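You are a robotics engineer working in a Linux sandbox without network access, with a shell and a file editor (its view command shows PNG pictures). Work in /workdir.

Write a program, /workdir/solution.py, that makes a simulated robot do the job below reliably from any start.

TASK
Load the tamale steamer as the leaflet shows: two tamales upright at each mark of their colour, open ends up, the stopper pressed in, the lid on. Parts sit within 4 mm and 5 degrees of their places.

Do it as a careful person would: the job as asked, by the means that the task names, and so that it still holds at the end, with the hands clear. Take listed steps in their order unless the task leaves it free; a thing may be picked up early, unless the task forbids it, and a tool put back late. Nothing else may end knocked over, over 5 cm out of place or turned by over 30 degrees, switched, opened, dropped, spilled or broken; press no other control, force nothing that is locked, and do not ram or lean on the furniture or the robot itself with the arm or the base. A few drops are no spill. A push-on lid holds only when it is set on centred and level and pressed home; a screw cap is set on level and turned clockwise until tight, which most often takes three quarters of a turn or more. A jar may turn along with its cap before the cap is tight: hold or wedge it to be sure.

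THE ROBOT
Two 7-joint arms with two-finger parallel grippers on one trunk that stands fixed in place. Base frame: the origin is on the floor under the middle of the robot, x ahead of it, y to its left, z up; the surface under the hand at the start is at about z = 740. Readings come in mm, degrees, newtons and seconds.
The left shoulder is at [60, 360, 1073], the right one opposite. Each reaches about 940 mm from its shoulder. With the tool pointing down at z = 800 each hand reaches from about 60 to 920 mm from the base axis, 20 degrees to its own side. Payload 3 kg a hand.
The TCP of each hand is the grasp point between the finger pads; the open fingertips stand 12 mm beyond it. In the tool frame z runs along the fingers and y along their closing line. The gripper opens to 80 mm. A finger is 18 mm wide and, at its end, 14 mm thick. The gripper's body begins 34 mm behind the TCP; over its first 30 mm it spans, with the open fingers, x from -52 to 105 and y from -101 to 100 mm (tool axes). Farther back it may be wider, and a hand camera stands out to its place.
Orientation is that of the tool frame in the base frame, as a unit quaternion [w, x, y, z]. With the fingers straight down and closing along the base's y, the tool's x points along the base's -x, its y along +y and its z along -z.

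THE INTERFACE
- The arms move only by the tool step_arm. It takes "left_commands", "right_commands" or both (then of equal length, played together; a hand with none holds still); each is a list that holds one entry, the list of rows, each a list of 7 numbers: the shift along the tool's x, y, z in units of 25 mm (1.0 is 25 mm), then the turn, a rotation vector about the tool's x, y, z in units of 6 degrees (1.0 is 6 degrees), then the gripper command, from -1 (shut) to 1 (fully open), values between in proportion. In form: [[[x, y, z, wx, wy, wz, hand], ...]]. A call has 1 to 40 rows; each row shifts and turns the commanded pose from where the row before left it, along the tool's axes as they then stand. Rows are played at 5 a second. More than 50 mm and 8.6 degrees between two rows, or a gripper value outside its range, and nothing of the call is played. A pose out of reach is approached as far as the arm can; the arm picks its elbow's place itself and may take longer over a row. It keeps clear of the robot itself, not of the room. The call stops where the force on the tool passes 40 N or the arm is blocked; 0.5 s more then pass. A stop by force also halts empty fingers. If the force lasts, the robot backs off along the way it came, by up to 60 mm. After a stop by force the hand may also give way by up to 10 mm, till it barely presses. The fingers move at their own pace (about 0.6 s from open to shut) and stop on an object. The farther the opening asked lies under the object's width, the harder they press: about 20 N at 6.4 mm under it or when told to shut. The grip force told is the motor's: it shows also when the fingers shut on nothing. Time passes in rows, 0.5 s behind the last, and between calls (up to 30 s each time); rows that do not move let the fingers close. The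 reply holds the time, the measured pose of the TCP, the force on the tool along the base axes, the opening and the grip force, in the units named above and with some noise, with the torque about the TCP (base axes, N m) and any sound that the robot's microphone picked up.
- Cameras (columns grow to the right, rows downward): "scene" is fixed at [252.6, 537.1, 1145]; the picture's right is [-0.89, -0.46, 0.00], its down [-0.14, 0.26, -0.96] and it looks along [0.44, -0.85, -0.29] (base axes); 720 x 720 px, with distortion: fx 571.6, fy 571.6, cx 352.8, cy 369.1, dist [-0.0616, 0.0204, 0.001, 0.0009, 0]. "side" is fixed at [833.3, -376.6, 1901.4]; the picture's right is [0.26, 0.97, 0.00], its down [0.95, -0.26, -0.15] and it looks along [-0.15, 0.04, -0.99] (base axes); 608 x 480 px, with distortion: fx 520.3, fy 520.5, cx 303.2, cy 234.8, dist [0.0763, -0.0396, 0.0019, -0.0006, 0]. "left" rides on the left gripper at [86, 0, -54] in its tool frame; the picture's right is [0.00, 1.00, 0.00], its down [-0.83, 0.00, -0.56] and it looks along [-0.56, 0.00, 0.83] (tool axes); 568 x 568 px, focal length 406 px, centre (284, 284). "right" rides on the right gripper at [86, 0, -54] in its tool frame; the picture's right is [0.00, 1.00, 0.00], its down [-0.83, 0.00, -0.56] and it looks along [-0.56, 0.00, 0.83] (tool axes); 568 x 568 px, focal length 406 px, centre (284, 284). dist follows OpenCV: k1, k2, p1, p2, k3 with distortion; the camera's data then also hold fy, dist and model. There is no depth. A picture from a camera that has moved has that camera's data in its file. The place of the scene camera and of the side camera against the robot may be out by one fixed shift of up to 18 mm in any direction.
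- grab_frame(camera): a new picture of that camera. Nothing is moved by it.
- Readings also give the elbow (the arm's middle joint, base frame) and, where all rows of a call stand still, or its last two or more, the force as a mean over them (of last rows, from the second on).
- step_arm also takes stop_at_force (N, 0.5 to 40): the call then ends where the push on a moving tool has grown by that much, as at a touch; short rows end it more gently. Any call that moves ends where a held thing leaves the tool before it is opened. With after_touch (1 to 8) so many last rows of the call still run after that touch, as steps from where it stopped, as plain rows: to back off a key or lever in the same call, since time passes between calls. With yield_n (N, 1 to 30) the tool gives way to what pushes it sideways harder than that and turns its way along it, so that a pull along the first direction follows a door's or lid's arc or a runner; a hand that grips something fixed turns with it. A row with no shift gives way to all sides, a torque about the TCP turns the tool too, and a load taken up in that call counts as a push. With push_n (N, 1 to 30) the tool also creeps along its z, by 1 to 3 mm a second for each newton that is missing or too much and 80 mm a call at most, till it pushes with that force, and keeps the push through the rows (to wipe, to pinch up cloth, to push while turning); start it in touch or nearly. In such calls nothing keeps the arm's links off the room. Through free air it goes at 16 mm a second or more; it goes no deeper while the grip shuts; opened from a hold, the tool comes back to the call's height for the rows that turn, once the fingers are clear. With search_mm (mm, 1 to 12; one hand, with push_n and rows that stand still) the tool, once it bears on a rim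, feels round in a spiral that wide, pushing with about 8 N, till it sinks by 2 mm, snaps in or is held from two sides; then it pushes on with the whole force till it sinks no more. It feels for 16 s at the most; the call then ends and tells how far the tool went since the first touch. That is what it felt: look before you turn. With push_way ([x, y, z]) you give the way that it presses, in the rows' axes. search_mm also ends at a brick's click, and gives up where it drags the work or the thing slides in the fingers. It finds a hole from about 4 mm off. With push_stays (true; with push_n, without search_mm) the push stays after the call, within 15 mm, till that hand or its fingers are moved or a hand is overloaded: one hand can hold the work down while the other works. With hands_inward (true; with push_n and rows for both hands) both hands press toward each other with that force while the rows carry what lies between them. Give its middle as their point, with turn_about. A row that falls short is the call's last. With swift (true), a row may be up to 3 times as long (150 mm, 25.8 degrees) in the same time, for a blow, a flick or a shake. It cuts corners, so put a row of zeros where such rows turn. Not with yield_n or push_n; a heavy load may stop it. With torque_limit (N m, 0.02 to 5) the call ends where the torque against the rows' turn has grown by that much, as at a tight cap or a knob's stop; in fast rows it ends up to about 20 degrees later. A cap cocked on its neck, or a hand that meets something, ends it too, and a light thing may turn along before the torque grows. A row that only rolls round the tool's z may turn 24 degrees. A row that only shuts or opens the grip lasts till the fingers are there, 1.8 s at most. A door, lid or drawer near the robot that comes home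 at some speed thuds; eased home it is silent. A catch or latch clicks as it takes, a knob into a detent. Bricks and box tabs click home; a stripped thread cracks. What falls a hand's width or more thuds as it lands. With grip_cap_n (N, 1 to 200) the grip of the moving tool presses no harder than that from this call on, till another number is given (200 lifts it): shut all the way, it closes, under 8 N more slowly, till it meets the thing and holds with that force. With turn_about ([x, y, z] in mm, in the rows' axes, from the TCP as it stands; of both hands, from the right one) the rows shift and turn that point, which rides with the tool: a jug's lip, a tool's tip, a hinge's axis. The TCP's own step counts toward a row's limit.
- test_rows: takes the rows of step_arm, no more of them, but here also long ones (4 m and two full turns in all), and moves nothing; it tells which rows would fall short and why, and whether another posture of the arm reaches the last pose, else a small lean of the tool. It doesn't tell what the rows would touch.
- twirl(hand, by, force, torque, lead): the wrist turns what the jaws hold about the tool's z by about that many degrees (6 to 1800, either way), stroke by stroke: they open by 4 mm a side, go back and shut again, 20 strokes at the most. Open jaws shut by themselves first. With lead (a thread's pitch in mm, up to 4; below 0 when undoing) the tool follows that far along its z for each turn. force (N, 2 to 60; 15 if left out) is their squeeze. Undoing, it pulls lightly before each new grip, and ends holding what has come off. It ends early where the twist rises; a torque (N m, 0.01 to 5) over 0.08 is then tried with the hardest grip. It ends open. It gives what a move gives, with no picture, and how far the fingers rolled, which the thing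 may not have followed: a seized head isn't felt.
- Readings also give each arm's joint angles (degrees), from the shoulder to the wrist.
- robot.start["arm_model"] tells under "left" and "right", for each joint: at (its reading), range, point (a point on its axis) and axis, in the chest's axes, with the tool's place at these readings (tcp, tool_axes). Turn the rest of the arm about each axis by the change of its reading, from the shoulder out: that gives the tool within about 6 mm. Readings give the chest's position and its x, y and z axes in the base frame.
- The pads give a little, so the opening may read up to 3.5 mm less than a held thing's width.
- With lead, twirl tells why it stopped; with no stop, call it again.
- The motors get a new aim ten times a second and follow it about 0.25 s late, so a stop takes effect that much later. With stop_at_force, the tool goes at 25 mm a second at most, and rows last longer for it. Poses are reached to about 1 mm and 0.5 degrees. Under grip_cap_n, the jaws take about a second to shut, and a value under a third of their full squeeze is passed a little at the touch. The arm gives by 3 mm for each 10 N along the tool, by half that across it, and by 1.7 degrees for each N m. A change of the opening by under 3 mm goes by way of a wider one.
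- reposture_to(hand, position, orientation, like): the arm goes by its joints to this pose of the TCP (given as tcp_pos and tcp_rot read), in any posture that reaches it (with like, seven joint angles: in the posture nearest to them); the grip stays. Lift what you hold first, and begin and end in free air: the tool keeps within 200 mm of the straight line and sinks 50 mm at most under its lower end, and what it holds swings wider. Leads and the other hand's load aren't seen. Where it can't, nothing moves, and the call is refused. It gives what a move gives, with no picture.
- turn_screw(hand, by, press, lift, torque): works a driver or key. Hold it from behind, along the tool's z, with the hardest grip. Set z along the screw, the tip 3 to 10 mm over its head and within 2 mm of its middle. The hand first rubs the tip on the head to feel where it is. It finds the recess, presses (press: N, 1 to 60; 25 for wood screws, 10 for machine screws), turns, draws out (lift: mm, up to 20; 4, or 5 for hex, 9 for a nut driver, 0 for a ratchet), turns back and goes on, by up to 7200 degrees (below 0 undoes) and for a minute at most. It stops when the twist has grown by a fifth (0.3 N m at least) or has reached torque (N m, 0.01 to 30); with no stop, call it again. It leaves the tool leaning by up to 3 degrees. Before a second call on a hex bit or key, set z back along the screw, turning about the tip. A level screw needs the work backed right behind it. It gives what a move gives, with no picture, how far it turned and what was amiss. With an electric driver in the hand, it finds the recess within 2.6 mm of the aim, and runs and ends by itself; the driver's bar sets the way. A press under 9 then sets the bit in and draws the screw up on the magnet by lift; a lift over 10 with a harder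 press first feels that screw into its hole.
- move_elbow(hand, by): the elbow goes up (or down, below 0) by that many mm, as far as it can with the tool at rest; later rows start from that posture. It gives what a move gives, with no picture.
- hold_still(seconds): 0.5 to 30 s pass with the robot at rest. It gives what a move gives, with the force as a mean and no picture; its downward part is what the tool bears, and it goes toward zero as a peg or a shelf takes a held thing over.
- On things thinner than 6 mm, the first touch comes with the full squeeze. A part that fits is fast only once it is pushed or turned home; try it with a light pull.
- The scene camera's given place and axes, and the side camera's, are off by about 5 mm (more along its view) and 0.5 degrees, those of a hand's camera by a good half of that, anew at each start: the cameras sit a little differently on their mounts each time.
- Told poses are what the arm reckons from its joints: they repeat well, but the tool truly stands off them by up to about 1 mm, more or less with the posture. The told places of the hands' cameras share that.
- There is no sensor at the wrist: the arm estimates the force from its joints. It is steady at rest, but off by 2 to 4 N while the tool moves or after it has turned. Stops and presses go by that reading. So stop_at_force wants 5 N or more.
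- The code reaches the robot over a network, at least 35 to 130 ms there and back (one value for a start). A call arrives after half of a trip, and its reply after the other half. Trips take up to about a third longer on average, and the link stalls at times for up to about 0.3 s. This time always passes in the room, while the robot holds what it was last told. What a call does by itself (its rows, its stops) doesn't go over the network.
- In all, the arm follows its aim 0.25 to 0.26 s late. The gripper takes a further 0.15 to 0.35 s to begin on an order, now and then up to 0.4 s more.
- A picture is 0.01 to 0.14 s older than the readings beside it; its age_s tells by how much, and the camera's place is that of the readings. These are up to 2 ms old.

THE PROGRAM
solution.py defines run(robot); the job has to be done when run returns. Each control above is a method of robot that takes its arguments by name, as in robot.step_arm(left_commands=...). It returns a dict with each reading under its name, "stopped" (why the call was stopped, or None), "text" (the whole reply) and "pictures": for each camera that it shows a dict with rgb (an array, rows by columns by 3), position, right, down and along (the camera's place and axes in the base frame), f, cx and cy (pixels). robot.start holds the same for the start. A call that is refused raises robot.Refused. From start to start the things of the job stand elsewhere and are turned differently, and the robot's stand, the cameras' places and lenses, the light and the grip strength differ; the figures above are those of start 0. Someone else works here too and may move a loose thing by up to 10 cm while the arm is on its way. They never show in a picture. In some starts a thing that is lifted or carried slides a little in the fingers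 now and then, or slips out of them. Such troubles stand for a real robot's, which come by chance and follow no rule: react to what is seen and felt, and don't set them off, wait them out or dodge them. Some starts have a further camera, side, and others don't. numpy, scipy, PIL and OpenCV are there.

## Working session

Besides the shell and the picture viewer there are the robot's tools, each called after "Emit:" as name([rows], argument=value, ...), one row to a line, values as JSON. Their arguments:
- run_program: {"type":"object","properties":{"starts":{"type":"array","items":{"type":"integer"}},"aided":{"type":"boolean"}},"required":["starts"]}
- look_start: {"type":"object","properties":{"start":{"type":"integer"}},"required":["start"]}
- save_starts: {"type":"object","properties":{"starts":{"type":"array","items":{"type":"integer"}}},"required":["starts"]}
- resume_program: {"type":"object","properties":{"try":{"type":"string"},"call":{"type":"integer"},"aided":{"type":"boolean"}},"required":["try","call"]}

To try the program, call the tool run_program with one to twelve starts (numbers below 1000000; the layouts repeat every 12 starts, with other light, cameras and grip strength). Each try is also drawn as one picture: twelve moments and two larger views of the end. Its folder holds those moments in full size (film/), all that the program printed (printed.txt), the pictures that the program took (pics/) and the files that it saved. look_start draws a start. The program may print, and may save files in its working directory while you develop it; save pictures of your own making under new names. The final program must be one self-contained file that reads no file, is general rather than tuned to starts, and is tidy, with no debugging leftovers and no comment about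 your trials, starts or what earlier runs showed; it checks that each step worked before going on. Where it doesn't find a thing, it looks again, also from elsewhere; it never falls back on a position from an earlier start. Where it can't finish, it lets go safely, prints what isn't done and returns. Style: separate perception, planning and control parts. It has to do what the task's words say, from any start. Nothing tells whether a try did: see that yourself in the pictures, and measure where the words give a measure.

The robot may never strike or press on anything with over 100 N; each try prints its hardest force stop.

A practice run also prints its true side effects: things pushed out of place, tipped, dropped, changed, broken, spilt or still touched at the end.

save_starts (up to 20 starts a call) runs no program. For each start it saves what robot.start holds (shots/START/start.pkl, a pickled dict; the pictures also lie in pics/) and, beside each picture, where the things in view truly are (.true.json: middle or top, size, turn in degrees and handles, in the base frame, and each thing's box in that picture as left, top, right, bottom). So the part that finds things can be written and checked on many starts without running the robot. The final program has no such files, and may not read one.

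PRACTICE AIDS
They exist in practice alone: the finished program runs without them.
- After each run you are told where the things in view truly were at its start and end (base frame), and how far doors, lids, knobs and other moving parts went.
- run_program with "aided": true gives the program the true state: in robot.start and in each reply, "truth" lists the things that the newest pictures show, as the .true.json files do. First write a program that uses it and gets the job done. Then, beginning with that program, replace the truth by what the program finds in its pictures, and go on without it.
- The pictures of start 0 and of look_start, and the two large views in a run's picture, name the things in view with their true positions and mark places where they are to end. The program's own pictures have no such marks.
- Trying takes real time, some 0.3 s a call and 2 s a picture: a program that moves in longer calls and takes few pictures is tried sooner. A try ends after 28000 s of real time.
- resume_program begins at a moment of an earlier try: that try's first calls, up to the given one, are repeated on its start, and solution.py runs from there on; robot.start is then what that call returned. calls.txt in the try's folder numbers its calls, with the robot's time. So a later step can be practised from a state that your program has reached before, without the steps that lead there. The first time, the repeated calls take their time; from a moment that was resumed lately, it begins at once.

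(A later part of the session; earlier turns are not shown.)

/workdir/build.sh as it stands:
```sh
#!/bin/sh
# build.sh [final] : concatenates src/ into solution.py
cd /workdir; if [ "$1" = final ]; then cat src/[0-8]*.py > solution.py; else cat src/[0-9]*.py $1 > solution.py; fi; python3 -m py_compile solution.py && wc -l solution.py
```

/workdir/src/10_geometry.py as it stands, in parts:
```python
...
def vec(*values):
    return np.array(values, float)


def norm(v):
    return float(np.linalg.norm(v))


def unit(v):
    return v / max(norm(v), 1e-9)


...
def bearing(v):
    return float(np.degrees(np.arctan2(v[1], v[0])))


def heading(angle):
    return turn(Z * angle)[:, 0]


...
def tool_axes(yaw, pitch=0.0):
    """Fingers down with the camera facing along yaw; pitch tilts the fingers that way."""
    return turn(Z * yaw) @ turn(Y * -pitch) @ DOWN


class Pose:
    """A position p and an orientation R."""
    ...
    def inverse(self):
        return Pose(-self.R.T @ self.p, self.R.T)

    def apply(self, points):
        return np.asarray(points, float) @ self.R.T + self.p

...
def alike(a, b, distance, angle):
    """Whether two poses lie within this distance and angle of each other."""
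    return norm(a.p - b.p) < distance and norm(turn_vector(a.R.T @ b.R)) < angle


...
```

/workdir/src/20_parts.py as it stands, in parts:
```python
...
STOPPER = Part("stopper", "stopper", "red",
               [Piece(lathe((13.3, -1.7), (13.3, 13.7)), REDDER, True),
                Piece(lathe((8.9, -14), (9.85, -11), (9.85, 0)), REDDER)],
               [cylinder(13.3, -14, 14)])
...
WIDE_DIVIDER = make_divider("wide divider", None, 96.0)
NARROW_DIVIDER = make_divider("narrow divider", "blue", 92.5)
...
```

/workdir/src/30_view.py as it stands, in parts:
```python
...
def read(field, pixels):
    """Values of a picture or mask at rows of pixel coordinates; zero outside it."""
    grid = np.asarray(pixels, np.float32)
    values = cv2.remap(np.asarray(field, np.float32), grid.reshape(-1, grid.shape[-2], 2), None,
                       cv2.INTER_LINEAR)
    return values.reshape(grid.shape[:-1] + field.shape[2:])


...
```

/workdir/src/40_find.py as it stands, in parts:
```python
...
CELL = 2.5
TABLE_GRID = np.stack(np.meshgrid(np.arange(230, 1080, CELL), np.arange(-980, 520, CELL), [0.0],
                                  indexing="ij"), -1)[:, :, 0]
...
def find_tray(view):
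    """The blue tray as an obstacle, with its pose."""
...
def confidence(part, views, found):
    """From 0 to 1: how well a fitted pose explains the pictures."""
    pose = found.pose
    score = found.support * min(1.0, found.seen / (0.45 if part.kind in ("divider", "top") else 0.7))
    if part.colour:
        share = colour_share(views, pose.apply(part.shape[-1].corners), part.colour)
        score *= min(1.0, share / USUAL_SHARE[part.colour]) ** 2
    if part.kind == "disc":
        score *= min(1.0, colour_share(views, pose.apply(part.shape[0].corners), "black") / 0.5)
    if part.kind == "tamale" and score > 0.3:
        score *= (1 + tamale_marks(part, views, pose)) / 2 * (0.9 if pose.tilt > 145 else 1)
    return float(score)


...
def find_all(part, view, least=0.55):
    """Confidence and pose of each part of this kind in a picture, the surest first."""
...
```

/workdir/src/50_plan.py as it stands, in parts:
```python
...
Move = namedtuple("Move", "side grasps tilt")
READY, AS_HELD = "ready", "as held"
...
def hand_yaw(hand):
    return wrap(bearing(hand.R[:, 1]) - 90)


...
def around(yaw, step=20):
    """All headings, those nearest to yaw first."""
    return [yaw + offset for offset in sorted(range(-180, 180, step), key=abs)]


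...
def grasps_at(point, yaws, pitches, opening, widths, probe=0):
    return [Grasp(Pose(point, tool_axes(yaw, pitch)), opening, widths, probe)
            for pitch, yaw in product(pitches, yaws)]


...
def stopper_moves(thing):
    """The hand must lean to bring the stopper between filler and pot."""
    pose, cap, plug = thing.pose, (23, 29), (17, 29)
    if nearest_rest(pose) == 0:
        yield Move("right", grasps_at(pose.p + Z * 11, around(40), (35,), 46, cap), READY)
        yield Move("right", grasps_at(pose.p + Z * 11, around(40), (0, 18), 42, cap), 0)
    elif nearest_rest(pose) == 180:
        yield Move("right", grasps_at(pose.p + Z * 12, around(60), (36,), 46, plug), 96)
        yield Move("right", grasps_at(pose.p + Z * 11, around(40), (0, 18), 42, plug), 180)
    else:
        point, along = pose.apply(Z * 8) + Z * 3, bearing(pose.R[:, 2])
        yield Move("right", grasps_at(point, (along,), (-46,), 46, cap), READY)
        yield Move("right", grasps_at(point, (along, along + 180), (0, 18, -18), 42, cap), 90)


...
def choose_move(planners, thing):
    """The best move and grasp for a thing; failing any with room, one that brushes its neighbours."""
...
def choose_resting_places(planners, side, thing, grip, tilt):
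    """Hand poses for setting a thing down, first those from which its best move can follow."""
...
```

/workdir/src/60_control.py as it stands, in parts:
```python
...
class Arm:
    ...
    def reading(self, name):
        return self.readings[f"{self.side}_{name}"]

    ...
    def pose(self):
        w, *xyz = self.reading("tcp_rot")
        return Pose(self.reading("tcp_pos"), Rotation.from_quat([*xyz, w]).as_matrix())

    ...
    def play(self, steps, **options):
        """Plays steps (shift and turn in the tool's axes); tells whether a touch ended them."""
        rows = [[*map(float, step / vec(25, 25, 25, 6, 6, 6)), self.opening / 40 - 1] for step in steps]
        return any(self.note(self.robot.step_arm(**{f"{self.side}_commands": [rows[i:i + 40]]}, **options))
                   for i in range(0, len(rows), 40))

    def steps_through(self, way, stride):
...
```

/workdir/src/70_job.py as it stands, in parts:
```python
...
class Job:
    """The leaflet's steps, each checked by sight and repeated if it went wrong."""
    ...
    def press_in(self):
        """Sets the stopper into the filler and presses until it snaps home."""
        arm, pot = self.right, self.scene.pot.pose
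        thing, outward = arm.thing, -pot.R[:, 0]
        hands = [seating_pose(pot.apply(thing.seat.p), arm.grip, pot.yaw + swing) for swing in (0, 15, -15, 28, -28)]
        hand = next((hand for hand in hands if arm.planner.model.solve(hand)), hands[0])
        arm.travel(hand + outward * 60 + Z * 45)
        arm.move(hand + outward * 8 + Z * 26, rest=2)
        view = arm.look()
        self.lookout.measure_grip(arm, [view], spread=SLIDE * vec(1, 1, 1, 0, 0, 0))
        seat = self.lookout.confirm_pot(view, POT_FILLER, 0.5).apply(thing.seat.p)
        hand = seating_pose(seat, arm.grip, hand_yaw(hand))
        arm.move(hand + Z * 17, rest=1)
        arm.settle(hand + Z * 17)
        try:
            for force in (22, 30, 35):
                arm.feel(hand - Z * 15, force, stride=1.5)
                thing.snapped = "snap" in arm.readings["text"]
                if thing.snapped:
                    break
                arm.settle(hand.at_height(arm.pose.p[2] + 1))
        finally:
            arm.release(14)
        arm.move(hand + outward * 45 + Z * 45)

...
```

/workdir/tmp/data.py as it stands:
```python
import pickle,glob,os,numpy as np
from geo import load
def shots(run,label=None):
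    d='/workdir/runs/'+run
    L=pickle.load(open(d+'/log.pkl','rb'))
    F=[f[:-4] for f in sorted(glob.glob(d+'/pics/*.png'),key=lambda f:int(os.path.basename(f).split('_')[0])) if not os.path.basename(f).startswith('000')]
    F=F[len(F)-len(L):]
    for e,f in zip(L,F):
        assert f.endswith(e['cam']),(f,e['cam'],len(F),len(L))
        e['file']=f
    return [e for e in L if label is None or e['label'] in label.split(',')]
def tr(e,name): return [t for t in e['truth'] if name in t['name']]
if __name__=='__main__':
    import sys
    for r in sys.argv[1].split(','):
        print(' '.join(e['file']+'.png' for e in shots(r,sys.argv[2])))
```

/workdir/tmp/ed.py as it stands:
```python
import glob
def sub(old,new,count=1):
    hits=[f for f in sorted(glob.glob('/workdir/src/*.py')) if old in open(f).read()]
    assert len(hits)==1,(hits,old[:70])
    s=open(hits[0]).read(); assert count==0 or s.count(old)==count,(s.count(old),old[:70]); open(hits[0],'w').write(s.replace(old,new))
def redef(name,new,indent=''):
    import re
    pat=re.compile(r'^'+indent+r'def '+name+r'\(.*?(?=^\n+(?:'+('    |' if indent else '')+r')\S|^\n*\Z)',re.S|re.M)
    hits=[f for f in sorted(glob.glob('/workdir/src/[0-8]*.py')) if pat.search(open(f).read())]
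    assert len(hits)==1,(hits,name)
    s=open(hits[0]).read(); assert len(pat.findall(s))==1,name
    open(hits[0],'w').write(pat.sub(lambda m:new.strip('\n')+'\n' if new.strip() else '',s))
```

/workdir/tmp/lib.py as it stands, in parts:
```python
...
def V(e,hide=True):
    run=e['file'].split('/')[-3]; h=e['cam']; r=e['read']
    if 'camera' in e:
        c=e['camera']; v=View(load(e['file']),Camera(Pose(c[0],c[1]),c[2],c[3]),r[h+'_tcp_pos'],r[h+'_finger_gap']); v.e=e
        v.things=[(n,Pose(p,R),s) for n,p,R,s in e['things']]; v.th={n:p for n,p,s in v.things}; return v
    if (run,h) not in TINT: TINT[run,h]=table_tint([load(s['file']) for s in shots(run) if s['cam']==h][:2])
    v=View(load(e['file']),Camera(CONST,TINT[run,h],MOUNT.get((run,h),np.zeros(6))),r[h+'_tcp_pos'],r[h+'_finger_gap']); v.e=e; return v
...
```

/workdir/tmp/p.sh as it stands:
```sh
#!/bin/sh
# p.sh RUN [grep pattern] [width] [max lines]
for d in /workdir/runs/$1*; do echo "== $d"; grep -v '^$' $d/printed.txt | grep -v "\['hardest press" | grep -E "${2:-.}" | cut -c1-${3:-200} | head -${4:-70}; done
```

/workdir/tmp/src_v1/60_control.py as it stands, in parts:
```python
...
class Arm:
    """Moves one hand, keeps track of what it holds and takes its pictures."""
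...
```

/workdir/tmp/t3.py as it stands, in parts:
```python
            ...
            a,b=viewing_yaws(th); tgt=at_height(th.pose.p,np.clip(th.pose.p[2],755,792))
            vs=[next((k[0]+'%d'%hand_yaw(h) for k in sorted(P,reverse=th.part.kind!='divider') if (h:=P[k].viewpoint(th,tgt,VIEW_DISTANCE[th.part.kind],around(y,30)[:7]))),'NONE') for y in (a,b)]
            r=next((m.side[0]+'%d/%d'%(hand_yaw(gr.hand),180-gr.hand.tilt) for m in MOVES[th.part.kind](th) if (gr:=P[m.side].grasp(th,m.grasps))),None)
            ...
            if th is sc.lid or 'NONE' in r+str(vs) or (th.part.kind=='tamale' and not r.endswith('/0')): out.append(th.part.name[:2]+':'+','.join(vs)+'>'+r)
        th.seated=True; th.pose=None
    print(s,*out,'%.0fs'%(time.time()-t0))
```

```bash
cd /workdir/tmp; cat > e.py <<'E'
from ed import *
redef('feel','''
    def feel(self, goal, force, stride=5.0):
        """Goes toward a pose until something resists; returns by how much that held it back."""
        touched = self.play(self.steps_through([goal], stride) + [STILL], stop_at_force=force)
        return norm(goal.p - self.pose.p) if touched or not alike(self.pose, goal, 8, 4) else 0.0
''','    ')
E
python3 e.py; sed -i "s/sorted(P,reverse=th.part.kind!='divider')/nearer_hand_first(th)/" t3.py
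python3 - <<'E'
s=open('t3.py').read()
s=s.replace("        th.seated=True; th.pose=None","""        if th is sc.tamales[0]:
            grip=Pose(th.pose.p+Z*7,tool_axes(bearing(th.pose.R[:,2]))).inverse()*th.pose
            h=next(choose_resting_places(P,'right',th,grip,90)); out.append('rest %d,%d/%d'%(*h.p[:2],hand_yaw(h))); th.pose=h*grip
            m,gr=choose_move(P,th); grip=gr.hand.inverse()*th.pose; h=next(choose_resting_places(P,'right',th,grip,m.tilt)); out.append('t%s %d,%d/%d'%(m.tilt,*h.p[:2],hand_yaw(h)))
            out.append('xmin %d'%min(t['centre'][0] for t in g('tamale')))
        th.seated=True; th.pose=None""")
open('t3.py','w').write(s)
E
python3 t3.py; cat > t.py <<'E'
from lib import *
import time
for r in sorted(os.listdir('../runs')):
    if r[:3] in('010','011','012','017','020'):
        v=[V(e) for e in shots(r)[:6] if e['cam']=='right'][0]; t=find_tray(v); print(r,t and (t[1].p,round(t[1].yaw),t[0].solids[0].centre[0],t[0].solids[2].centre[1]),end='; ')
print()
for r,part,ns in (('020_start10',WIDE_DIVIDER,(132,135,137,139,141,143,157,166)),('020_start14',WIDE_DIVIDER,(131,133,135,137,139,141)),('020_start14',NARROW_DIVIDER,(251,253))):
    for e in shots(r):
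        if e['n'] in ns:
            t0=time.time(); print(e['n'],[(round(s,2),p.p.round(),round(p.yaw),round(p.tilt)) for s,p in find_all(part,V(e),.4)],'%.1fs'%(time.time()-t0))
E
python3 t.py
```

```text
0 rest 500,-60/59 t0 501,-60/155 xmin 543 li:r-25,r45>drag left 170 99 7s
1 rest 500,-60/59 t0 501,-60/155 xmin 559 li:r-25,r15>drag left 168 18 3s
2 rest 500,-60/59 t0 501,-60/155 xmin 524 li:r-25,r45>l-25/30 2s
3 rest 500,-60/59 t0 501,-60/155 xmin 566 co:r89,r169>r-11/17 li:r-25,r15>drag left 178 18 2s
4 rest 500,-60/59 t0 501,-60/155 xmin 542 li:r-25,r15>drag left 176 59 4s
5 rest 500,-60/59 t0 501,-60/155 xmin 611 li:r-25,r15>drag left -173 60 5s
6 rest 500,-60/59 t0 501,-60/155 xmin 526 li:r5,r45>l-25/30 1s
7 rest 500,-60/59 t0 501,-60/155 xmin 574 li:r-25,r45>drag left 170 18 2s
8 rest 500,-60/59 t0 501,-60/155 xmin 568 li:r-25,r15>drag left -173 35 3s
9 rest 500,-60/59 t0 501,-60/155 xmin 562 co:r87,r167>r-13/36 li:r-25,r15>drag left 176 35 4s
10 rest 500,-60/59 t0 501,-60/155 xmin 610 co:r102,r121>r1/36 li:r-25,r15>drag left -172 18 2s
11 rest 500,-60/59 t0 501,-60/155 xmin 601 co:r95,r175>r-5/17 li:r-25,r15>drag left 176 35 3s
010_start0 (array([ 638.87, -622.11,  740.  ]), 71, np.float64(138.86257934570312), np.float64(132.6886444091797)); 010_start14 (array([ 595.77, -546.07,  740.  ]), 86, np.float64(138.43130493164062), np.float64(129.5413818359375)); 010_start21 (array([ 647.97, -567.91,  740.  ]), 76, np.float64(138.53604125976562), np.float64(132.11770629882812)); 011_start0 (array([ 637.78, -622.19,  740.  ]), 71, np.float64(138.62420654296875), np.float64(132.69155883789062)); 011_start14 (array([ 595.8 , -545.76,  740.  ]), 86, np.float64(138.35533142089844), np.float64(129.52818298339844)); 011_start21 (array([ 648.17, -568.14,  740.  ]), 76, np.float64(138.54852294921875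), np.float64(132.15357971191406)); 012_start0 (array([ 638.17, -621.89,  740.  ]), 71, np.float64(138.8193817138672), np.float64(132.5651397705078)); 012_start14 (array([ 596.05, -546.15,  740.  ]), 86, np.float64(138.40899658203125), np.float64(129.5182342529297)); 012_start21 (array([ 648.06, -567.88,  740.  ]), 76, np.float64(138.58328247070312), np.float64(132.07266235351562)); 017_start10 (array([ 673.5 , -535.24,  740.  ]), 1, np.float64(131.71141052246094), np.float64(138.22079467773438)); 017_start21 (array([ 648.18, -567.96,  740.  ]), 76, np.float64(138.63523864746094), np.float64(132.11343383789062)); 020_start10 (array([ 674.09, -535.3 ,  740.  ]), 1, np.float64(131.99600219726562), np.float64(138.336181640625)); 020_start14 (array([ 596.67, -546.14,  740.  ]), 86, np.float64(138.54942321777344), np.float64(128.56954956054688)); 
132 [(0.98, array([508., -67., 741.]), -1, 90)] 0.4s
135 [(0.45, array([1080.,   -5.,  741.]), 90, 90), (0.4, array([1080., -108.,  741.]), 90, 90)] 0.3s
137 [(0.41, array([1080.,   93.,  741.]), 90, 90)] 0.4s
139 [(0.68, array([1080.,   49.,  741.]), 90, 90), (0.47, array([1080., -115.,  741.]), 90, 90)] 0.3s
141 [(0.44, array([1081.,  -19.,  741.]), 90, 90), (0.42, array([1080.,   86.,  741.]), 90, 90)] 0.4s
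143 [(0.44, array([1081.,   31.,  741.]), 90, 90), (0.42, array([1080., -210.,  741.]), 90, 90), (0.42, array([1080., -134.,  741.]), 90, 90)] 0.4s
157 [(0.47, array([1082.,  -55.,  741.]), 90, 90)] 0.4s
166 [(0.43, array([1081., -206.,  741.]), 90, 90), (0.42, array([1080.,   95.,  741.]), 90, 90)] 0.4s
131 [(0.98, array([584.,  50., 743.]), 142, 90), (0.51, array([616., 112., 788.]), -36, 0), (0.45, array([1088.,  202.,  741.]), 90, 90)] 0.5s
133 [(0.97, array([584.,  51., 743.]), 142, 90), (0.73, array([945., 517., 741.]), -180, 90), (0.61, array([620., 114., 788.]), -36, 0), (0.45, array([680., 188., 741.]), 144, 90)] 0.4s
135 [(0.98, array([583.,  49., 743.]), 142, 90), (0.61, array([627., 119., 788.]), -36, 0), (0.47, array([1086.,   64.,  741.]), 90, 90)] 0.4s
137 [(0.98, array([582.,  51., 743.]), 142, 90)] 0.3s
139 [(0.98, array([583.,  50., 743.]), 142, 90), (0.43, array([719., 150., 741.]), 141, 90)] 0.4s
141 [(0.97, array([584.,  51., 742.]), 142, 90), (0.52, array([672., 242., 741.]), 144, 90)] 0.5s
251 [(0.98, array([502., -61., 741.]), 155, 90)] 0.5s
253 [(0.97, array([502., -60., 741.]), 155, 90)] 0.5s
```

```bash
cd /workdir/tmp; cat > e.py <<'E'
from ed import *
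sub('np.arange(230, 1080, CELL)','np.arange(230, 1035, CELL)')
sub('''    if part.kind == "tamale" and score > 0.3:''','''    if part.kind == "divider" and pose.tilt > 55:
        score *= found.support
    if part.kind == "tamale" and score > 0.3:''')
E
python3 e.py; cp x.py x_inj.py; cat > x.py <<'E'
_feel = Arm.feel
def feel(arm, goal, force, stride=5.0):
    if force != 22: return _feel(arm, goal, force, stride)
    _feel(arm, goal + Z * 12, 6, 1.0); print('hand', (goal + Z * 15).p, 'touch', arm.pose.p, arm.reading('ft_force'), arm.reading('finger_force'))
    way = arm.pose.R.T @ (unit(arm.pose.R[:, 2] * vec(1, 1, 0)) * 0.2 - Z)
    for i in range(14):
        arm.play([np.concatenate([way * 1.3, np.zeros(3)]), STILL, STILL])
        print('  ', i, arm.pose.p, vec(*arm.reading('ft_force')), 'SNAP' * ('snap' in arm.readings['text']))
        if 'snap' in arm.readings['text'] or arm.reading('ft_force')[2] > 36: break
    return 0
Arm.feel = feel
_load = Job.load
def load(j, t):
    if t.part is not STOPPER or t.troubles: raise SystemError('end')
    _load(j, t)
Job.load = load
E
cd ..; ./build.sh tmp/x.py
```

```text
2007 solution.py
```

Emit:
run_program(starts=[10,14,3], aided=true)

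```text
start 10: the program ran to its end; ended at 92 s after 47 calls; force stops 0; side effects: none; picture: runs/021_start10/film.png
truly, at the start (base frame, mm): steaming rack middle [434.0, -112.0, 769.0], turned -22.0 degrees; wide divider middle [789.0, 161.0, 788.0], turned 25.0 degrees; narrow divider middle [769.0, 205.0, 788.0], turned 25.0 degrees; banana leaf tamale middle [610.0, -431.0, 760.0], turned -87.0 degrees; banana leaf tamale middle [741.0, -502.0, 760.0], turned -91.0 degrees; corn husk tamale middle [611.0, -501.0, 760.0], turned -88.0 degrees; corn husk tamale middle [613.0, -641.0, 760.0], turned -90.0 degrees; banana leaf tamale middle [612.0, -569.0, 760.0], turned -87.0 degrees; banana leaf tamale middle [743.0, -640.0, 760.0], turned -91.0 degrees; corn husk tamale middle [740.0, -430.0, 760.0], turned -88.0 degrees; corn husk tamale middle [742.0, -570.0, 760.0], turned -90.0 degrees; steamer lid middle [861.0, -11.0, 766.0], turned -86.0 degrees; filler stopper middle [586.0, -175.0, 754.0], turned 82.0 degrees; cone strainer middle [160.0, -645.0, 765.0], turned -180.0 degrees; steamer pot middle [747.0, -240.0, 820.0], turned -90.0 degrees; divider holder middle [779.0, 183.0, 751.0], turned 25.0 degrees
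truly, at the end (base frame, mm): steaming rack middle [434.0, -112.0, 769.0], turned -22.0 degrees; wide divider middle [789.0, 161.0, 788.0], turned 25.0 degrees; narrow divider middle [769.0, 205.0, 788.0], turned 25.0 degrees; banana leaf tamale middle [610.0, -431.0, 760.0], turned -87.0 degrees; banana leaf tamale middle [741.0, -502.0, 760.0], turned -91.0 degrees; corn husk tamale middle [611.0, -501.0, 760.0], turned -88.0 degrees; corn husk tamale middle [613.0, -641.0, 760.0], turned -90.0 degrees; banana leaf tamale middle [612.0, -569.0, 760.0], turned -87.0 degrees; banana leaf tamale middle [743.0, -640.0, 760.0], turned -91.0 degrees; corn husk tamale middle [740.0, -430.0, 760.0], turned -88.0 degrees; corn husk tamale middle [742.0, -570.0, 760.0], turned -90.0 degrees; steamer lid middle [861.0, -11.0, 766.0], turned -86.0 degrees; filler stopper middle [569.0, 166.0, 754.0], turned -136.0 degrees; crank nut middle [545.0, 380.0, 748.0], turned -90.0 degrees; mill crank middle [547.0, 493.0, 777.0], turned -87.0 degrees; corn hopper middle [650.0, 370.0, 767.0], turned -90.0 degrees

start 14: the program ran to its end; ended at 65 s after 37 calls; force stops 0; side effects: none; picture: runs/021_start14/film.png
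truly, at the start (base frame, mm): steaming rack middle [459.0, -214.0, 769.0], turned 179.0 degrees; wide divider middle [617.0, 116.0, 788.0], turned -36.0 degrees; narrow divider middle [645.0, 155.0, 788.0], turned -36.0 degrees; banana leaf tamale middle [539.0, -436.0, 760.0], turned -92.0 degrees; banana leaf tamale middle [663.0, -518.0, 760.0], turned -96.0 degrees; corn husk tamale middle [534.0, -506.0, 760.0], turned -93.0 degrees; corn husk tamale middle [524.0, -645.0, 760.0], turned -95.0 degrees; banana leaf tamale middle [529.0, -574.0, 760.0], turned -92.0 degrees; banana leaf tamale middle [653.0, -656.0, 760.0], turned -96.0 degrees; corn husk tamale middle [669.0, -446.0, 760.0], turned -93.0 degrees; corn husk tamale middle [659.0, -586.0, 760.0], turned -95.0 degrees; steamer lid middle [852.0, -1.0, 766.0], turned -89.0 degrees; filler stopper middle [551.0, -51.0, 754.0], turned 46.0 degrees; divider holder middle [631.0, 136.0, 751.0], turned -36.0 degrees
truly, at the end (base frame, mm): steaming rack middle [459.0, -214.0, 769.0], turned 179.0 degrees; wide divider middle [617.0, 116.0, 788.0], turned -36.0 degrees; narrow divider middle [645.0, 155.0, 788.0], turned -36.0 degrees; banana leaf tamale middle [539.0, -436.0, 760.0], turned -92.0 degrees; banana leaf tamale middle [663.0, -518.0, 760.0], turned -96.0 degrees; corn husk tamale middle [534.0, -506.0, 760.0], turned -93.0 degrees; corn husk tamale middle [524.0, -645.0, 760.0], turned -95.0 degrees; banana leaf tamale middle [529.0, -574.0, 760.0], turned -92.0 degrees; banana leaf tamale middle [653.0, -656.0, 760.0], turned -96.0 degrees; corn husk tamale middle [669.0, -446.0, 760.0], turned -93.0 degrees; corn husk tamale middle [659.0, -586.0, 760.0], turned -95.0 degrees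; steamer lid middle [852.0, -1.0, 766.0], turned -89.0 degrees; filler stopper middle [640.0, -239.0, 792.0], turned 26.0 degrees; steamer pot middle [748.0, -240.0, 820.0], turned -90.0 degrees; tamale tray middle [595.0, -546.0, 746.0], turned -94.0 degrees; crank nut middle [545.0, 380.0, 748.0], turned -90.0 degrees

start 3: the program ran to its end; ended at 90 s after 53 calls; force stops 1, the hardest at 40 N; side effects: none; picture: runs/021_start3/film.png
truly, at the start (base frame, mm): steaming rack middle [656.0, 22.0, 769.0], turned -88.0 degrees; wide divider middle [696.0, 153.0, 788.0], turned -3.0 degrees; narrow divider middle [699.0, 201.0, 788.0], turned -3.0 degrees; banana leaf tamale middle [609.0, -452.0, 760.0], turned -100.0 degrees; banana leaf tamale middle [721.0, -551.0, 760.0], turned -104.0 degrees; corn husk tamale middle [595.0, -521.0, 760.0], turned -101.0 degrees; corn husk tamale middle [566.0, -657.0, 760.0], turned -103.0 degrees; banana leaf tamale middle [581.0, -587.0, 760.0], turned -100.0 degrees; banana leaf tamale middle [693.0, -686.0, 760.0], turned -104.0 degrees; corn husk tamale middle [736.0, -480.0, 760.0], turned -101.0 degrees; corn husk tamale middle [707.0, -617.0, 760.0], turned -103.0 degrees; steamer lid middle [872.0, -5.0, 766.0], turned -95.0 degrees; filler stopper middle [515.0, -203.0, 754.0], turned -104.0 degrees; cone strainer middle [160.0, -645.0, 765.0], turned -180.0 degrees
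truly, at the end (base frame, mm): steaming rack middle [656.0, 22.0, 769.0], turned -88.0 degrees; wide divider middle [696.0, 153.0, 788.0], turned -3.0 degrees; narrow divider middle [699.0, 201.0, 788.0], turned -3.0 degrees; banana leaf tamale middle [609.0, -452.0, 760.0], turned -100.0 degrees; banana leaf tamale middle [721.0, -551.0, 760.0], turned -104.0 degrees; corn husk tamale middle [595.0, -521.0, 760.0], turned -101.0 degrees; corn husk tamale middle [566.0, -657.0, 760.0], turned -103.0 degrees; banana leaf tamale middle [581.0, -587.0, 760.0], turned -100.0 degrees; banana leaf tamale middle [693.0, -686.0, 760.0], turned -104.0 degrees; corn husk tamale middle [736.0, -480.0, 760.0], turned -101.0 degrees; corn husk tamale middle [707.0, -617.0, 760.0], turned -103.0 degrees; steamer lid middle [872.0, -5.0, 766.0], turned -95.0 degrees; filler stopper middle [640.0, -239.0, 793.0], turned 175.0 degrees; crank nut middle [545.0, 380.0, 748.0], turned -90.0 degrees; mill crank middle [547.0, 493.0, 777.0], turned -87.0 degrees; corn hopper middle [650.0, 370.0, 767.0], turned -90.0 degrees
```

```bash
cd /workdir; tmp/p.sh 021 '^   [0-9]|hand |judge|Load|pot|grip' 170 24
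```

```text
== /workdir/runs/021_start10
  [17 34] pot [ 764.5 -240.1  739.6] 0.0 [ 0.2 -0.1  2.1  0.1 -0.1  0. ] dict_values([[135, 315], [45, 225]]) []
Loading the stopper: the fingers closed to 0 mm, not on the stopper.
== /workdir/runs/021_start14
  [17 33] pot [ 764.7 -239.6  739.4] 0.1 [ 0.2  2.4  0.6 -0.2  0.1 -0. ] dict_values([[135, 315], [45, 225]]) []
hand [ 639.8 -240.3  800.7] touch [ 639.7 -239.7  804.3] [-0.4, 1.3, 3.1] 28.7
   0 [ 640.1 -239.7  803. ] [0.4 1.  2.9] 
   1 [ 640.2 -239.8  802.4] [0.1 1.5 3.3] 
   2 [ 640.  -239.7  801.6] [-2.9  0.9  4.4] SNAP
  [37 64] judge stoppe True [ 0.4 -0.2  0.8] [0. 0. 0.] sup 0.66 pot [ 764.7 -239.6  739.4] 0.1  0.0 err [-0.9 -1.1 -0. ] (26.0 0)
== /workdir/runs/021_start3
  [17 33] pot [ 765.2 -239.8  741.1] 0.1 [ 2.4  2.5 -2.4  0.2 -0.  -0.1] dict_values([[135, 315], [45, 225]]) []
hand [ 639.7 -239.7  802.7] touch [ 639.3 -239.2  805.3] [-0.2, 2.4, 0.8] 39.3
   0 [ 639.8 -239.   805.3] [-2.6  2.3  4. ] 
   1 [ 639.7 -239.   805.3] [-1.8  2.9  6.1] 
   2 [ 639.8 -239.   805.2] [-4.8  2.   9.6] 
   3 [ 639.8 -239.   805.2] [-5.   1.9 11.9] 
   4 [ 639.8 -238.8  805.1] [-4.8  2.  14. ] 
   5 [ 639.8 -238.8  805.1] [-6.2  3.4 16.8] 
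   6 [ 639.9 -238.9  805.1] [-6.2  2.2 22.1] 
   7 [ 640.  -238.9  805.1] [-8.4  1.6 23.5] 
   8 [ 640.1 -238.8  805. ] [-9.   1.3 26.2] 
   9 [ 640.1 -238.8  805. ] [-8.3  1.7 27.7] 
   10 [ 640.1 -238.8  804.9] [-9.1  0.9 32. ] 
   11 [ 640.  -238.7  804.7] [-9.9  0.9 33.6] 
Loading the stopper: the right arm was stopped: stopped in row 3 (right hand): the force on the tool passed its limit at 40 N (the readings are from after the stop); the 
```

```bash
cd /workdir/tmp; cat > e.py <<'E'
from ed import *
sub('grasps_at(pose.p + Z * 11, around(40), (35,), 46, cap)','grasps_at(pose.p + Z * 15.5, around(40), (35,), 46, cap)')
sub('''        point, along = pose.apply(Z * 8) + Z * 3, bearing(pose.R[:, 2])
        yield Move("right", grasps_at(point, (along,), (-46,), 46, cap), READY)
''','''        point, along = pose.apply(Z * 8) + Z * 3, bearing(pose.R[:, 2])
        yield Move("right", grasps_at(point + heading(along) * 6, (along,), (-46,), 46, cap), READY)
''')
sub('''The hand must lean to bring the stopper between filler and pot.''','''The hand must lean to stay off the pot, and grip high for its tips to clear the filler.''')
sub('for force in (22, 30, 35):','for force in (13, 23, 33):')
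E
python3 e.py; sed -i 's/force != 22/force != 13/; s/or t.troubles: raise/or t.troubles > 1: raise/' x.py; cd ..; ./build.sh tmp/x.py
```

```text
2007 solution.py
```

Emit:
run_program(starts=[10,3], aided=true)

```text
start 10: the program ran to its end; ended at 87 s after 51 calls; force stops 1, the hardest at 40 N; side effects: none; picture: runs/022_start10/film.png
truly, at the start (base frame, mm): steaming rack middle [434.0, -112.0, 769.0], turned -22.0 degrees; wide divider middle [789.0, 161.0, 788.0], turned 25.0 degrees; narrow divider middle [769.0, 205.0, 788.0], turned 25.0 degrees; banana leaf tamale middle [610.0, -431.0, 760.0], turned -87.0 degrees; banana leaf tamale middle [741.0, -502.0, 760.0], turned -91.0 degrees; corn husk tamale middle [611.0, -501.0, 760.0], turned -88.0 degrees; corn husk tamale middle [613.0, -641.0, 760.0], turned -90.0 degrees; banana leaf tamale middle [612.0, -569.0, 760.0], turned -87.0 degrees; banana leaf tamale middle [743.0, -640.0, 760.0], turned -91.0 degrees; corn husk tamale middle [740.0, -430.0, 760.0], turned -88.0 degrees; corn husk tamale middle [742.0, -570.0, 760.0], turned -90.0 degrees; steamer lid middle [861.0, -11.0, 766.0], turned -86.0 degrees; filler stopper middle [586.0, -175.0, 754.0], turned 82.0 degrees; cone strainer middle [160.0, -645.0, 765.0], turned -180.0 degrees; steamer pot middle [747.0, -240.0, 820.0], turned -90.0 degrees; divider holder middle [779.0, 183.0, 751.0], turned 25.0 degrees
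truly, at the end (base frame, mm): steaming rack middle [434.0, -112.0, 769.0], turned -22.0 degrees; wide divider middle [789.0, 161.0, 788.0], turned 25.0 degrees; narrow divider middle [769.0, 205.0, 788.0], turned 25.0 degrees; banana leaf tamale middle [610.0, -431.0, 760.0], turned -87.0 degrees; banana leaf tamale middle [741.0, -502.0, 760.0], turned -91.0 degrees; corn husk tamale middle [611.0, -501.0, 760.0], turned -88.0 degrees; corn husk tamale middle [613.0, -641.0, 760.0], turned -90.0 degrees; banana leaf tamale middle [612.0, -569.0, 760.0], turned -87.0 degrees; banana leaf tamale middle [743.0, -640.0, 760.0], turned -91.0 degrees; corn husk tamale middle [740.0, -430.0, 760.0], turned -88.0 degrees; corn husk tamale middle [742.0, -570.0, 760.0], turned -90.0 degrees; steamer lid middle [861.0, -11.0, 766.0], turned -86.0 degrees; filler stopper middle [641.0, -239.0, 792.0], turned 43.0 degrees; steamer pot middle [749.0, -239.0, 820.0], turned -90.0 degrees; tamale tray middle [676.0, -536.0, 746.0], turned -89.0 degrees; crank nut middle [545.0, 380.0, 748.0], turned -90.0 degrees

start 3: the program ran to its end; ended at 104 s after 63 calls; force stops 1, the hardest at 41 N; side effects: none; picture: runs/022_start3/film.png
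truly, at the start (base frame, mm): steaming rack middle [656.0, 22.0, 769.0], turned -88.0 degrees; wide divider middle [696.0, 153.0, 788.0], turned -3.0 degrees; narrow divider middle [699.0, 201.0, 788.0], turned -3.0 degrees; banana leaf tamale middle [609.0, -452.0, 760.0], turned -100.0 degrees; banana leaf tamale middle [721.0, -551.0, 760.0], turned -104.0 degrees; corn husk tamale middle [595.0, -521.0, 760.0], turned -101.0 degrees; corn husk tamale middle [566.0, -657.0, 760.0], turned -103.0 degrees; banana leaf tamale middle [581.0, -587.0, 760.0], turned -100.0 degrees; banana leaf tamale middle [693.0, -686.0, 760.0], turned -104.0 degrees; corn husk tamale middle [736.0, -480.0, 760.0], turned -101.0 degrees; corn husk tamale middle [707.0, -617.0, 760.0], turned -103.0 degrees; steamer lid middle [872.0, -5.0, 766.0], turned -95.0 degrees; filler stopper middle [515.0, -203.0, 754.0], turned -104.0 degrees; cone strainer middle [160.0, -645.0, 765.0], turned -180.0 degrees
truly, at the end (base frame, mm): steaming rack middle [656.0, 22.0, 769.0], turned -88.0 degrees; wide divider middle [696.0, 153.0, 788.0], turned -3.0 degrees; narrow divider middle [699.0, 201.0, 788.0], turned -3.0 degrees; banana leaf tamale middle [609.0, -452.0, 760.0], turned -100.0 degrees; banana leaf tamale middle [721.0, -551.0, 760.0], turned -104.0 degrees; corn husk tamale middle [595.0, -521.0, 760.0], turned -101.0 degrees; corn husk tamale middle [566.0, -657.0, 760.0], turned -103.0 degrees; banana leaf tamale middle [581.0, -587.0, 760.0], turned -100.0 degrees; banana leaf tamale middle [693.0, -686.0, 760.0], turned -104.0 degrees; corn husk tamale middle [736.0, -480.0, 760.0], turned -101.0 degrees; corn husk tamale middle [707.0, -617.0, 760.0], turned -103.0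 degrees; steamer lid middle [872.0, -5.0, 766.0], turned -95.0 degrees; filler stopper middle [638.0, -239.0, 792.0], turned 171.0 degrees; steamer pot middle [746.0, -242.0, 820.0], turned -92.0 degrees; tamale tray middle [650.0, -569.0, 746.0], turned -102.0 degrees; crank nut middle [545.0, 380.0, 748.0], turned -90.0 degrees
```

```bash
cd /workdir; tmp/p.sh 022 '^   [0-9]|hand |judge|Load|pot|grip|locate' 170 24
```

```text
== /workdir/runs/022_start10
  [17 32] pot [ 764.5 -240.1  739.6] 0.0 [ 0.3 -0.1  2.1  0.1 -0.2  0. ] dict_values([[135, 315], [45, 225]]) []
hand [ 639.  -240.4  804.3] touch [ 637.9 -240.4  805. ] [-0.7, 0.7, -0.8] 38.3
   0 [ 638.7 -240.1  804.8] [1.2 0.7 4. ] 
   1 [ 638.7 -240.1  804.8] [0.3 0.4 6.8] 
   2 [ 638.7 -240.1  804.8] [-0.1 -0.2  8.9] 
   3 [ 638.7 -240.1  804.8] [-0.7  0.6 10.5] 
   4 [ 638.7 -240.   804.8] [-6.6  0.2 14.9] 
   5 [ 638.7 -240.   804.8] [-6.5  0.5 16.9] 
   6 [ 638.8 -240.   804.7] [-6.4  0.  18.5] 
   7 [ 638.8 -240.   804.7] [-6.8 -0.1 21. ] 
   8 [ 639.1 -239.9  804.7] [-10.8  -1.7  25.3] 
   9 [ 639.7 -240.   804.7] [-8.4 -1.7 25.3] 
   10 [ 639.7 -240.   804.7] [-9.6 -2.  28.3] 
   11 [ 640.  -239.9  804.6] [-12.5  -3.2  30.8] 
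   12 [ 640.1 -239.8  804.6] [-13.7  -3.   33.7] 
Loading the stopper: the right arm was stopped: stopped in row 3 (right hand): the force on the tool passed its limit at 40 N (the readings are from after the stop); the 
  [51 87] judge stoppe True [1.9 1.1 0.3] [0. 0. 0.] sup 0.70 pot [ 764.5 -240.1  739.6] 0.0  0.0 err [-0.6 -0.  -0.2] (43.0 0)
== /workdir/runs/022_start3
  [17 33] pot [ 765.4 -239.8  741.1] 0.1 [ 2.6  2.5 -2.4  0.2 -0.1 -0.1] dict_values([[135, 315], [45, 225]]) []
hand [ 640.2 -239.5  807.1] touch [ 639.3 -239.7  807.7] [-2.4, -0.2, -1.4] 38.7
   0 [ 639.6 -239.7  807.7] [-0.5 -0.2 -1.1] 
   1 [ 639.6 -239.6  807.7] [-0.7  0.   4.6] 
   2 [ 639.6 -239.6  807.7] [-0.8 -0.1  7.2] 
   3 [ 639.6 -239.6  807.7] [-3.1 -0.5 10.5] 
   4 [ 639.6 -239.6  807.7] [-3.7 -0.7 12.4] 
   5 [ 639.7 -239.6  807.6] [-4.7 -0.7 17.2] 
   6 [ 639.7 -239.5  807.6] [-4.6 -0.7 19.6] 
   7 [ 639.8 -239.5  807.6] [-4.4 -0.5 21.5] 
   8 [ 640.1 -239.6  807.8] [-7.5 -1.  24.4] 
   9 [ 640.2 -239.5  807.8] [-8.7  0.5 28.7] 
   10 [ 640.3 -239.5  807.7] [-9.6  0.  30.6] 
   11 [ 640.2 -239.4  806.9] [-9.6 -1.  33.3] 
   12 [ 640.8 -239.3  805.9] [-10.   -0.7  32.4] 
   13 [ 641.  -239.3  805.6] [-10.8  -1.8  34. ] 
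Loading the stopper: the right arm was stopped: stopped in row 9 (right hand): the force on the tool passed its limit at 41 N (the readings are from after the stop); the 
  [63 104] judge stoppe True [-1.1  1.3 -0.1] [0. 0. 0.] sup 0.69 pot [ 765.4 -239.8  741.1] 0.1  0.0 err [0.2 0.3 0.8] (171.0 0)
```

```bash
cd /workdir; tmp/p.sh 022 'snap' 170 24;  tmp/p.sh 021 'snap' 170 24
```

```text
== /workdir/runs/022_start10
  [31 55] !! step_arm right [637.9, -240.4, 805.0] [-0.7, 0.7, -0.8]  ['heard: snap']
== /workdir/runs/022_start3
  [38 64] !! step_arm right [639.3, -239.7, 807.7] [-2.4, -0.2, -1.4]  ['heard: snap']
== /workdir/runs/021_start10
== /workdir/runs/021_start14
  [33 60] !! step_arm right [640.0, -239.7, 801.6] [-2.9, 0.9, 4.4]  ['heard: snap']
== /workdir/runs/021_start3
```

```bash
cd /workdir; nproc; sed -i 's/for force in (13, 23, 33):/for force in (11, 21, 31):/' src/70_job.py; sed -i '1s/.*/SEED=2; RATE=dict(stopper=.6,disc=.3,divider=.35,tamale=.3)/' tmp/x_inj.py; ./build.sh tmp/x_inj.py
```

```text
2
2001 solution.py
```

Emit:
run_program(starts=[4,5,7,11], aided=true)

```text
start 4: the program ran to its end; ended at 1260 s after 549 calls; force stops 0; side effects: none; picture: runs/023_start4/film.png
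truly, at the start (base frame, mm): steaming rack middle [655.0, -5.0, 769.0], turned -90.0 degrees; wide divider middle [708.0, 138.0, 788.0], turned 16.0 degrees; narrow divider middle [695.0, 185.0, 788.0], turned 16.0 degrees; banana leaf tamale middle [595.0, -448.0, 760.0], turned -103.0 degrees; banana leaf tamale middle [702.0, -552.0, 760.0], turned -107.0 degrees; corn husk tamale middle [577.0, -516.0, 760.0], turned -104.0 degrees; corn husk tamale middle [542.0, -651.0, 760.0], turned -106.0 degrees; banana leaf tamale middle [560.0, -582.0, 760.0], turned -103.0 degrees; banana leaf tamale middle [667.0, -685.0, 760.0], turned -107.0 degrees; corn husk tamale middle [721.0, -482.0, 760.0], turned -104.0 degrees; corn husk tamale middle [685.0, -618.0, 760.0], turned -106.0 degrees; steamer lid middle [891.0, -18.0, 766.0], turned -89.0 degrees; filler stopper middle [584.0, -160.0, 754.0], turned 157.0 degrees; tamale tray middle [630.0, -566.0, 746.0], turned -105.0 degrees; divider holder middle [701.0, 161.0, 751.0], turned 16.0 degrees
truly, at the end (base frame, mm): steaming rack middle [765.0, -240.0, 773.0], turned -80.0 degrees; wide divider middle [765.0, -239.0, 816.0], turned -90.0 degrees; narrow divider middle [765.0, -239.0, 816.0], turned -180.0 degrees; banana leaf tamale middle [706.0, -214.0, 828.0], turned 135.0 degrees; banana leaf tamale middle [822.0, -262.0, 828.0], turned 136.0 degrees; corn husk tamale middle [577.0, -516.0, 760.0], turned -104.0 degrees; corn husk tamale middle [542.0, -651.0, 760.0], turned -106.0 degrees; banana leaf tamale middle [740.0, -182.0, 828.0], turned 135.0 degrees; banana leaf tamale middle [584.0, -513.0, 791.0], turned -86.0 degrees; corn husk tamale middle [721.0, -482.0, 760.0], turned -104.0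 degrees; corn husk tamale middle [685.0, -618.0, 760.0], turned -106.0 degrees; steamer lid middle [891.0, -18.0, 766.0], turned -89.0 degrees; filler stopper middle [640.0, -240.0, 792.0], turned 158.0 degrees; crank nut middle [545.0, 380.0, 748.0], turned -90.0 degrees; mill crank middle [547.0, 493.0, 777.0], turned -87.0 degrees; corn hopper middle [650.0, 370.0, 767.0], turned -90.0 degrees

start 5: the program ran to its end; ended at 1095 s after 514 calls; force stops 0; side effects: none; picture: runs/023_start5/film.png
truly, at the start (base frame, mm): steaming rack middle [538.0, 71.0, 769.0], turned 43.0 degrees; wide divider middle [785.0, 145.0, 788.0], turned -1.0 degrees; narrow divider middle [786.0, 193.0, 788.0], turned -1.0 degrees; banana leaf tamale middle [611.0, -485.0, 760.0], turned -85.0 degrees; banana leaf tamale middle [745.0, -552.0, 760.0], turned -89.0 degrees; corn husk tamale middle [615.0, -555.0, 760.0], turned -86.0 degrees; corn husk tamale middle [621.0, -694.0, 760.0], turned -88.0 degrees; banana leaf tamale middle [618.0, -623.0, 760.0], turned -85.0 degrees; banana leaf tamale middle [751.0, -689.0, 760.0], turned -89.0 degrees; corn husk tamale middle [741.0, -480.0, 760.0], turned -86.0 degrees; corn husk tamale middle [748.0, -620.0, 760.0], turned -88.0 degrees; steamer lid middle [881.0, -14.0, 766.0], turned -92.0 degrees; filler stopper middle [545.0, -223.0, 754.0], turned 56.0 degrees; tamale tray middle [680.0, -587.0, 746.0], turned -87.0 degrees; cone strainer middle [160.0, -645.0, 765.0], turned -180.0 degrees
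truly, at the end (base frame, mm): steaming rack middle [764.0, -239.0, 773.0], turned 54.0 degrees; wide divider middle [765.0, -238.0, 816.0], turned 91.0 degrees; narrow divider middle [765.0, -238.0, 816.0], turned -179.0 degrees; banana leaf tamale middle [706.0, -215.0, 828.0], turned 136.0 degrees; banana leaf tamale middle [739.0, -181.0, 828.0], turned 136.0 degrees; corn husk tamale middle [615.0, -555.0, 760.0], turned -86.0 degrees; corn husk tamale middle [621.0, -694.0, 760.0], turned -88.0 degrees; banana leaf tamale middle [831.0, -262.0, 828.0], turned 126.0 degrees; banana leaf tamale middle [711.0, -268.0, 828.0], turned -24.0 degrees; corn husk tamale middle [741.0, -480.0, 760.0], turned -86.0 degrees; corn husk tamale middle [748.0, -620.0, 760.0], turned -88.0 degrees; steamer lid middle [881.0, -14.0, 766.0], turned -92.0 degrees; filler stopper middle [639.0, -240.0, 792.0], turned -23.0 degrees; crank nut middle [545.0, 380.0, 748.0], turned -90.0 degrees; mill crank middle [547.0, 493.0, 777.0], turned -87.0 degrees; corn hopper middle [650.0, 370.0, 767.0], turned -90.0 degrees

start 7: the program ran to its end; ended at 590 s after 301 calls; force stops 0; side effects: none; picture: runs/023_start7/film.png
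truly, at the start (base frame, mm): steaming rack middle [655.0, -5.0, 769.0], turned -90.0 degrees; wide divider middle [660.0, 131.0, 788.0], turned 12.0 degrees; narrow divider middle [650.0, 178.0, 788.0], turned 12.0 degrees; banana leaf tamale middle [574.0, -448.0, 760.0], turned -82.0 degrees; banana leaf tamale middle [710.0, -507.0, 760.0], turned -86.0 degrees; corn husk tamale middle [581.0, -517.0, 760.0], turned -83.0 degrees; corn husk tamale middle [594.0, -657.0, 760.0], turned -85.0 degrees; banana leaf tamale middle [587.0, -585.0, 760.0], turned -82.0 degrees; banana leaf tamale middle [724.0, -645.0, 760.0], turned -86.0 degrees; corn husk tamale middle [703.0, -436.0, 760.0], turned -83.0 degrees; corn husk tamale middle [717.0, -575.0, 760.0], turned -85.0 degrees; steamer lid middle [878.0, 7.0, 766.0], turned -88.0 degrees; filler stopper middle [525.0, -73.0, 754.0], turned -61.0 degrees; divider holder middle [655.0, 154.0, 751.0], turned 12.0 degrees; tamale tray middle [648.0, -546.0, 746.0], turned -84.0 degrees
truly, at the end (base frame, mm): steaming rack middle [600.0, 39.0, 769.0], turned 144.0 degrees; wide divider middle [765.0, -241.0, 784.0], turned -90.0 degrees; narrow divider middle [766.0, -240.0, 784.0], turned 180.0 degrees; banana leaf tamale middle [498.0, -61.0, 756.0], turned -30.0 degrees; banana leaf tamale middle [743.0, -182.0, 796.0], turned 136.0 degrees; corn husk tamale middle [581.0, -517.0, 760.0], turned -83.0 degrees; corn husk tamale middle [594.0, -657.0, 760.0], turned -85.0 degrees; banana leaf tamale middle [587.0, -585.0, 760.0], turned -82.0 degrees; banana leaf tamale middle [724.0, -645.0, 760.0], turned -86.0 degrees; corn husk tamale middle [703.0, -436.0, 760.0], turned -83.0 degrees; corn husk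 tamale middle [717.0, -575.0, 760.0], turned -85.0 degrees; steamer lid middle [878.0, 7.0, 766.0], turned -88.0 degrees; filler stopper middle [639.0, -240.0, 792.0], turned -161.0 degrees; steamer pot middle [747.0, -240.0, 820.0], turned -90.0 degrees; mill crank middle [547.0, 493.0, 777.0], turned -87.0 degrees; corn hopper middle [650.0, 370.0, 767.0], turned -90.0 degrees

start 11: the program ran to its end; ended at 1525 s after 734 calls; force stops 0; side effects: none; picture: runs/023_start11/film.png
truly, at the start (base frame, mm): steaming rack middle [655.0, -5.0, 769.0], turned -90.0 degrees; wide divider middle [742.0, 133.0, 788.0], turned 8.0 degrees; narrow divider middle [735.0, 180.0, 788.0], turned 8.0 degrees; banana leaf tamale middle [622.0, -456.0, 760.0], turned -94.0 degrees; banana leaf tamale middle [744.0, -541.0, 760.0], turned -98.0 degrees; corn husk tamale middle [615.0, -525.0, 760.0], turned -95.0 degrees; corn husk tamale middle [601.0, -664.0, 760.0], turned -97.0 degrees; banana leaf tamale middle [609.0, -593.0, 760.0], turned -94.0 degrees; banana leaf tamale middle [731.0, -678.0, 760.0], turned -98.0 degrees; corn husk tamale middle [752.0, -469.0, 760.0], turned -95.0 degrees; corn husk tamale middle [738.0, -609.0, 760.0], turned -97.0 degrees; steamer lid middle [875.0, -20.0, 766.0], turned -90.0 degrees; filler stopper middle [457.0, -172.0, 754.0], turned 35.0 degrees; cone strainer middle [160.0, -645.0, 765.0], turned -180.0 degrees; tamale tray middle [675.0, -567.0, 746.0], turned -96.0 degrees; divider holder middle [738.0, 157.0, 751.0], turned 8.0 degrees
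truly, at the end (base frame, mm): steaming rack middle [764.0, -240.0, 773.0], turned -80.0 degrees; wide divider middle [765.0, -239.0, 816.0], turned -90.0 degrees; narrow divider middle [765.0, -239.0, 816.0], turned 0.0 degrees; banana leaf tamale middle [708.0, -215.0, 828.0], turned 135.0 degrees; banana leaf tamale middle [740.0, -182.0, 828.0], turned 135.0 degrees; corn husk tamale middle [615.0, -525.0, 760.0], turned -95.0 degrees; corn husk tamale middle [601.0, -664.0, 760.0], turned -97.0 degrees; banana leaf tamale middle [825.0, -269.0, 828.0], turned 146.0 degrees; banana leaf tamale middle [790.0, -297.0, 828.0], turned -45.0 degrees; corn husk tamale middle [752.0, -469.0, 760.0], turned -95.0 degrees; corn husk tamale middle [738.0, -609.0, 760.0], turned -97.0 degrees; steamer lid middle [875.0, -20.0, 766.0], turned -90.0 degrees; filler stopper middle [639.0, -240.0, 792.0], turned -45.0 degrees; corn hopper middle [650.0, 370.0, 767.0], turned -90.0 degrees
```

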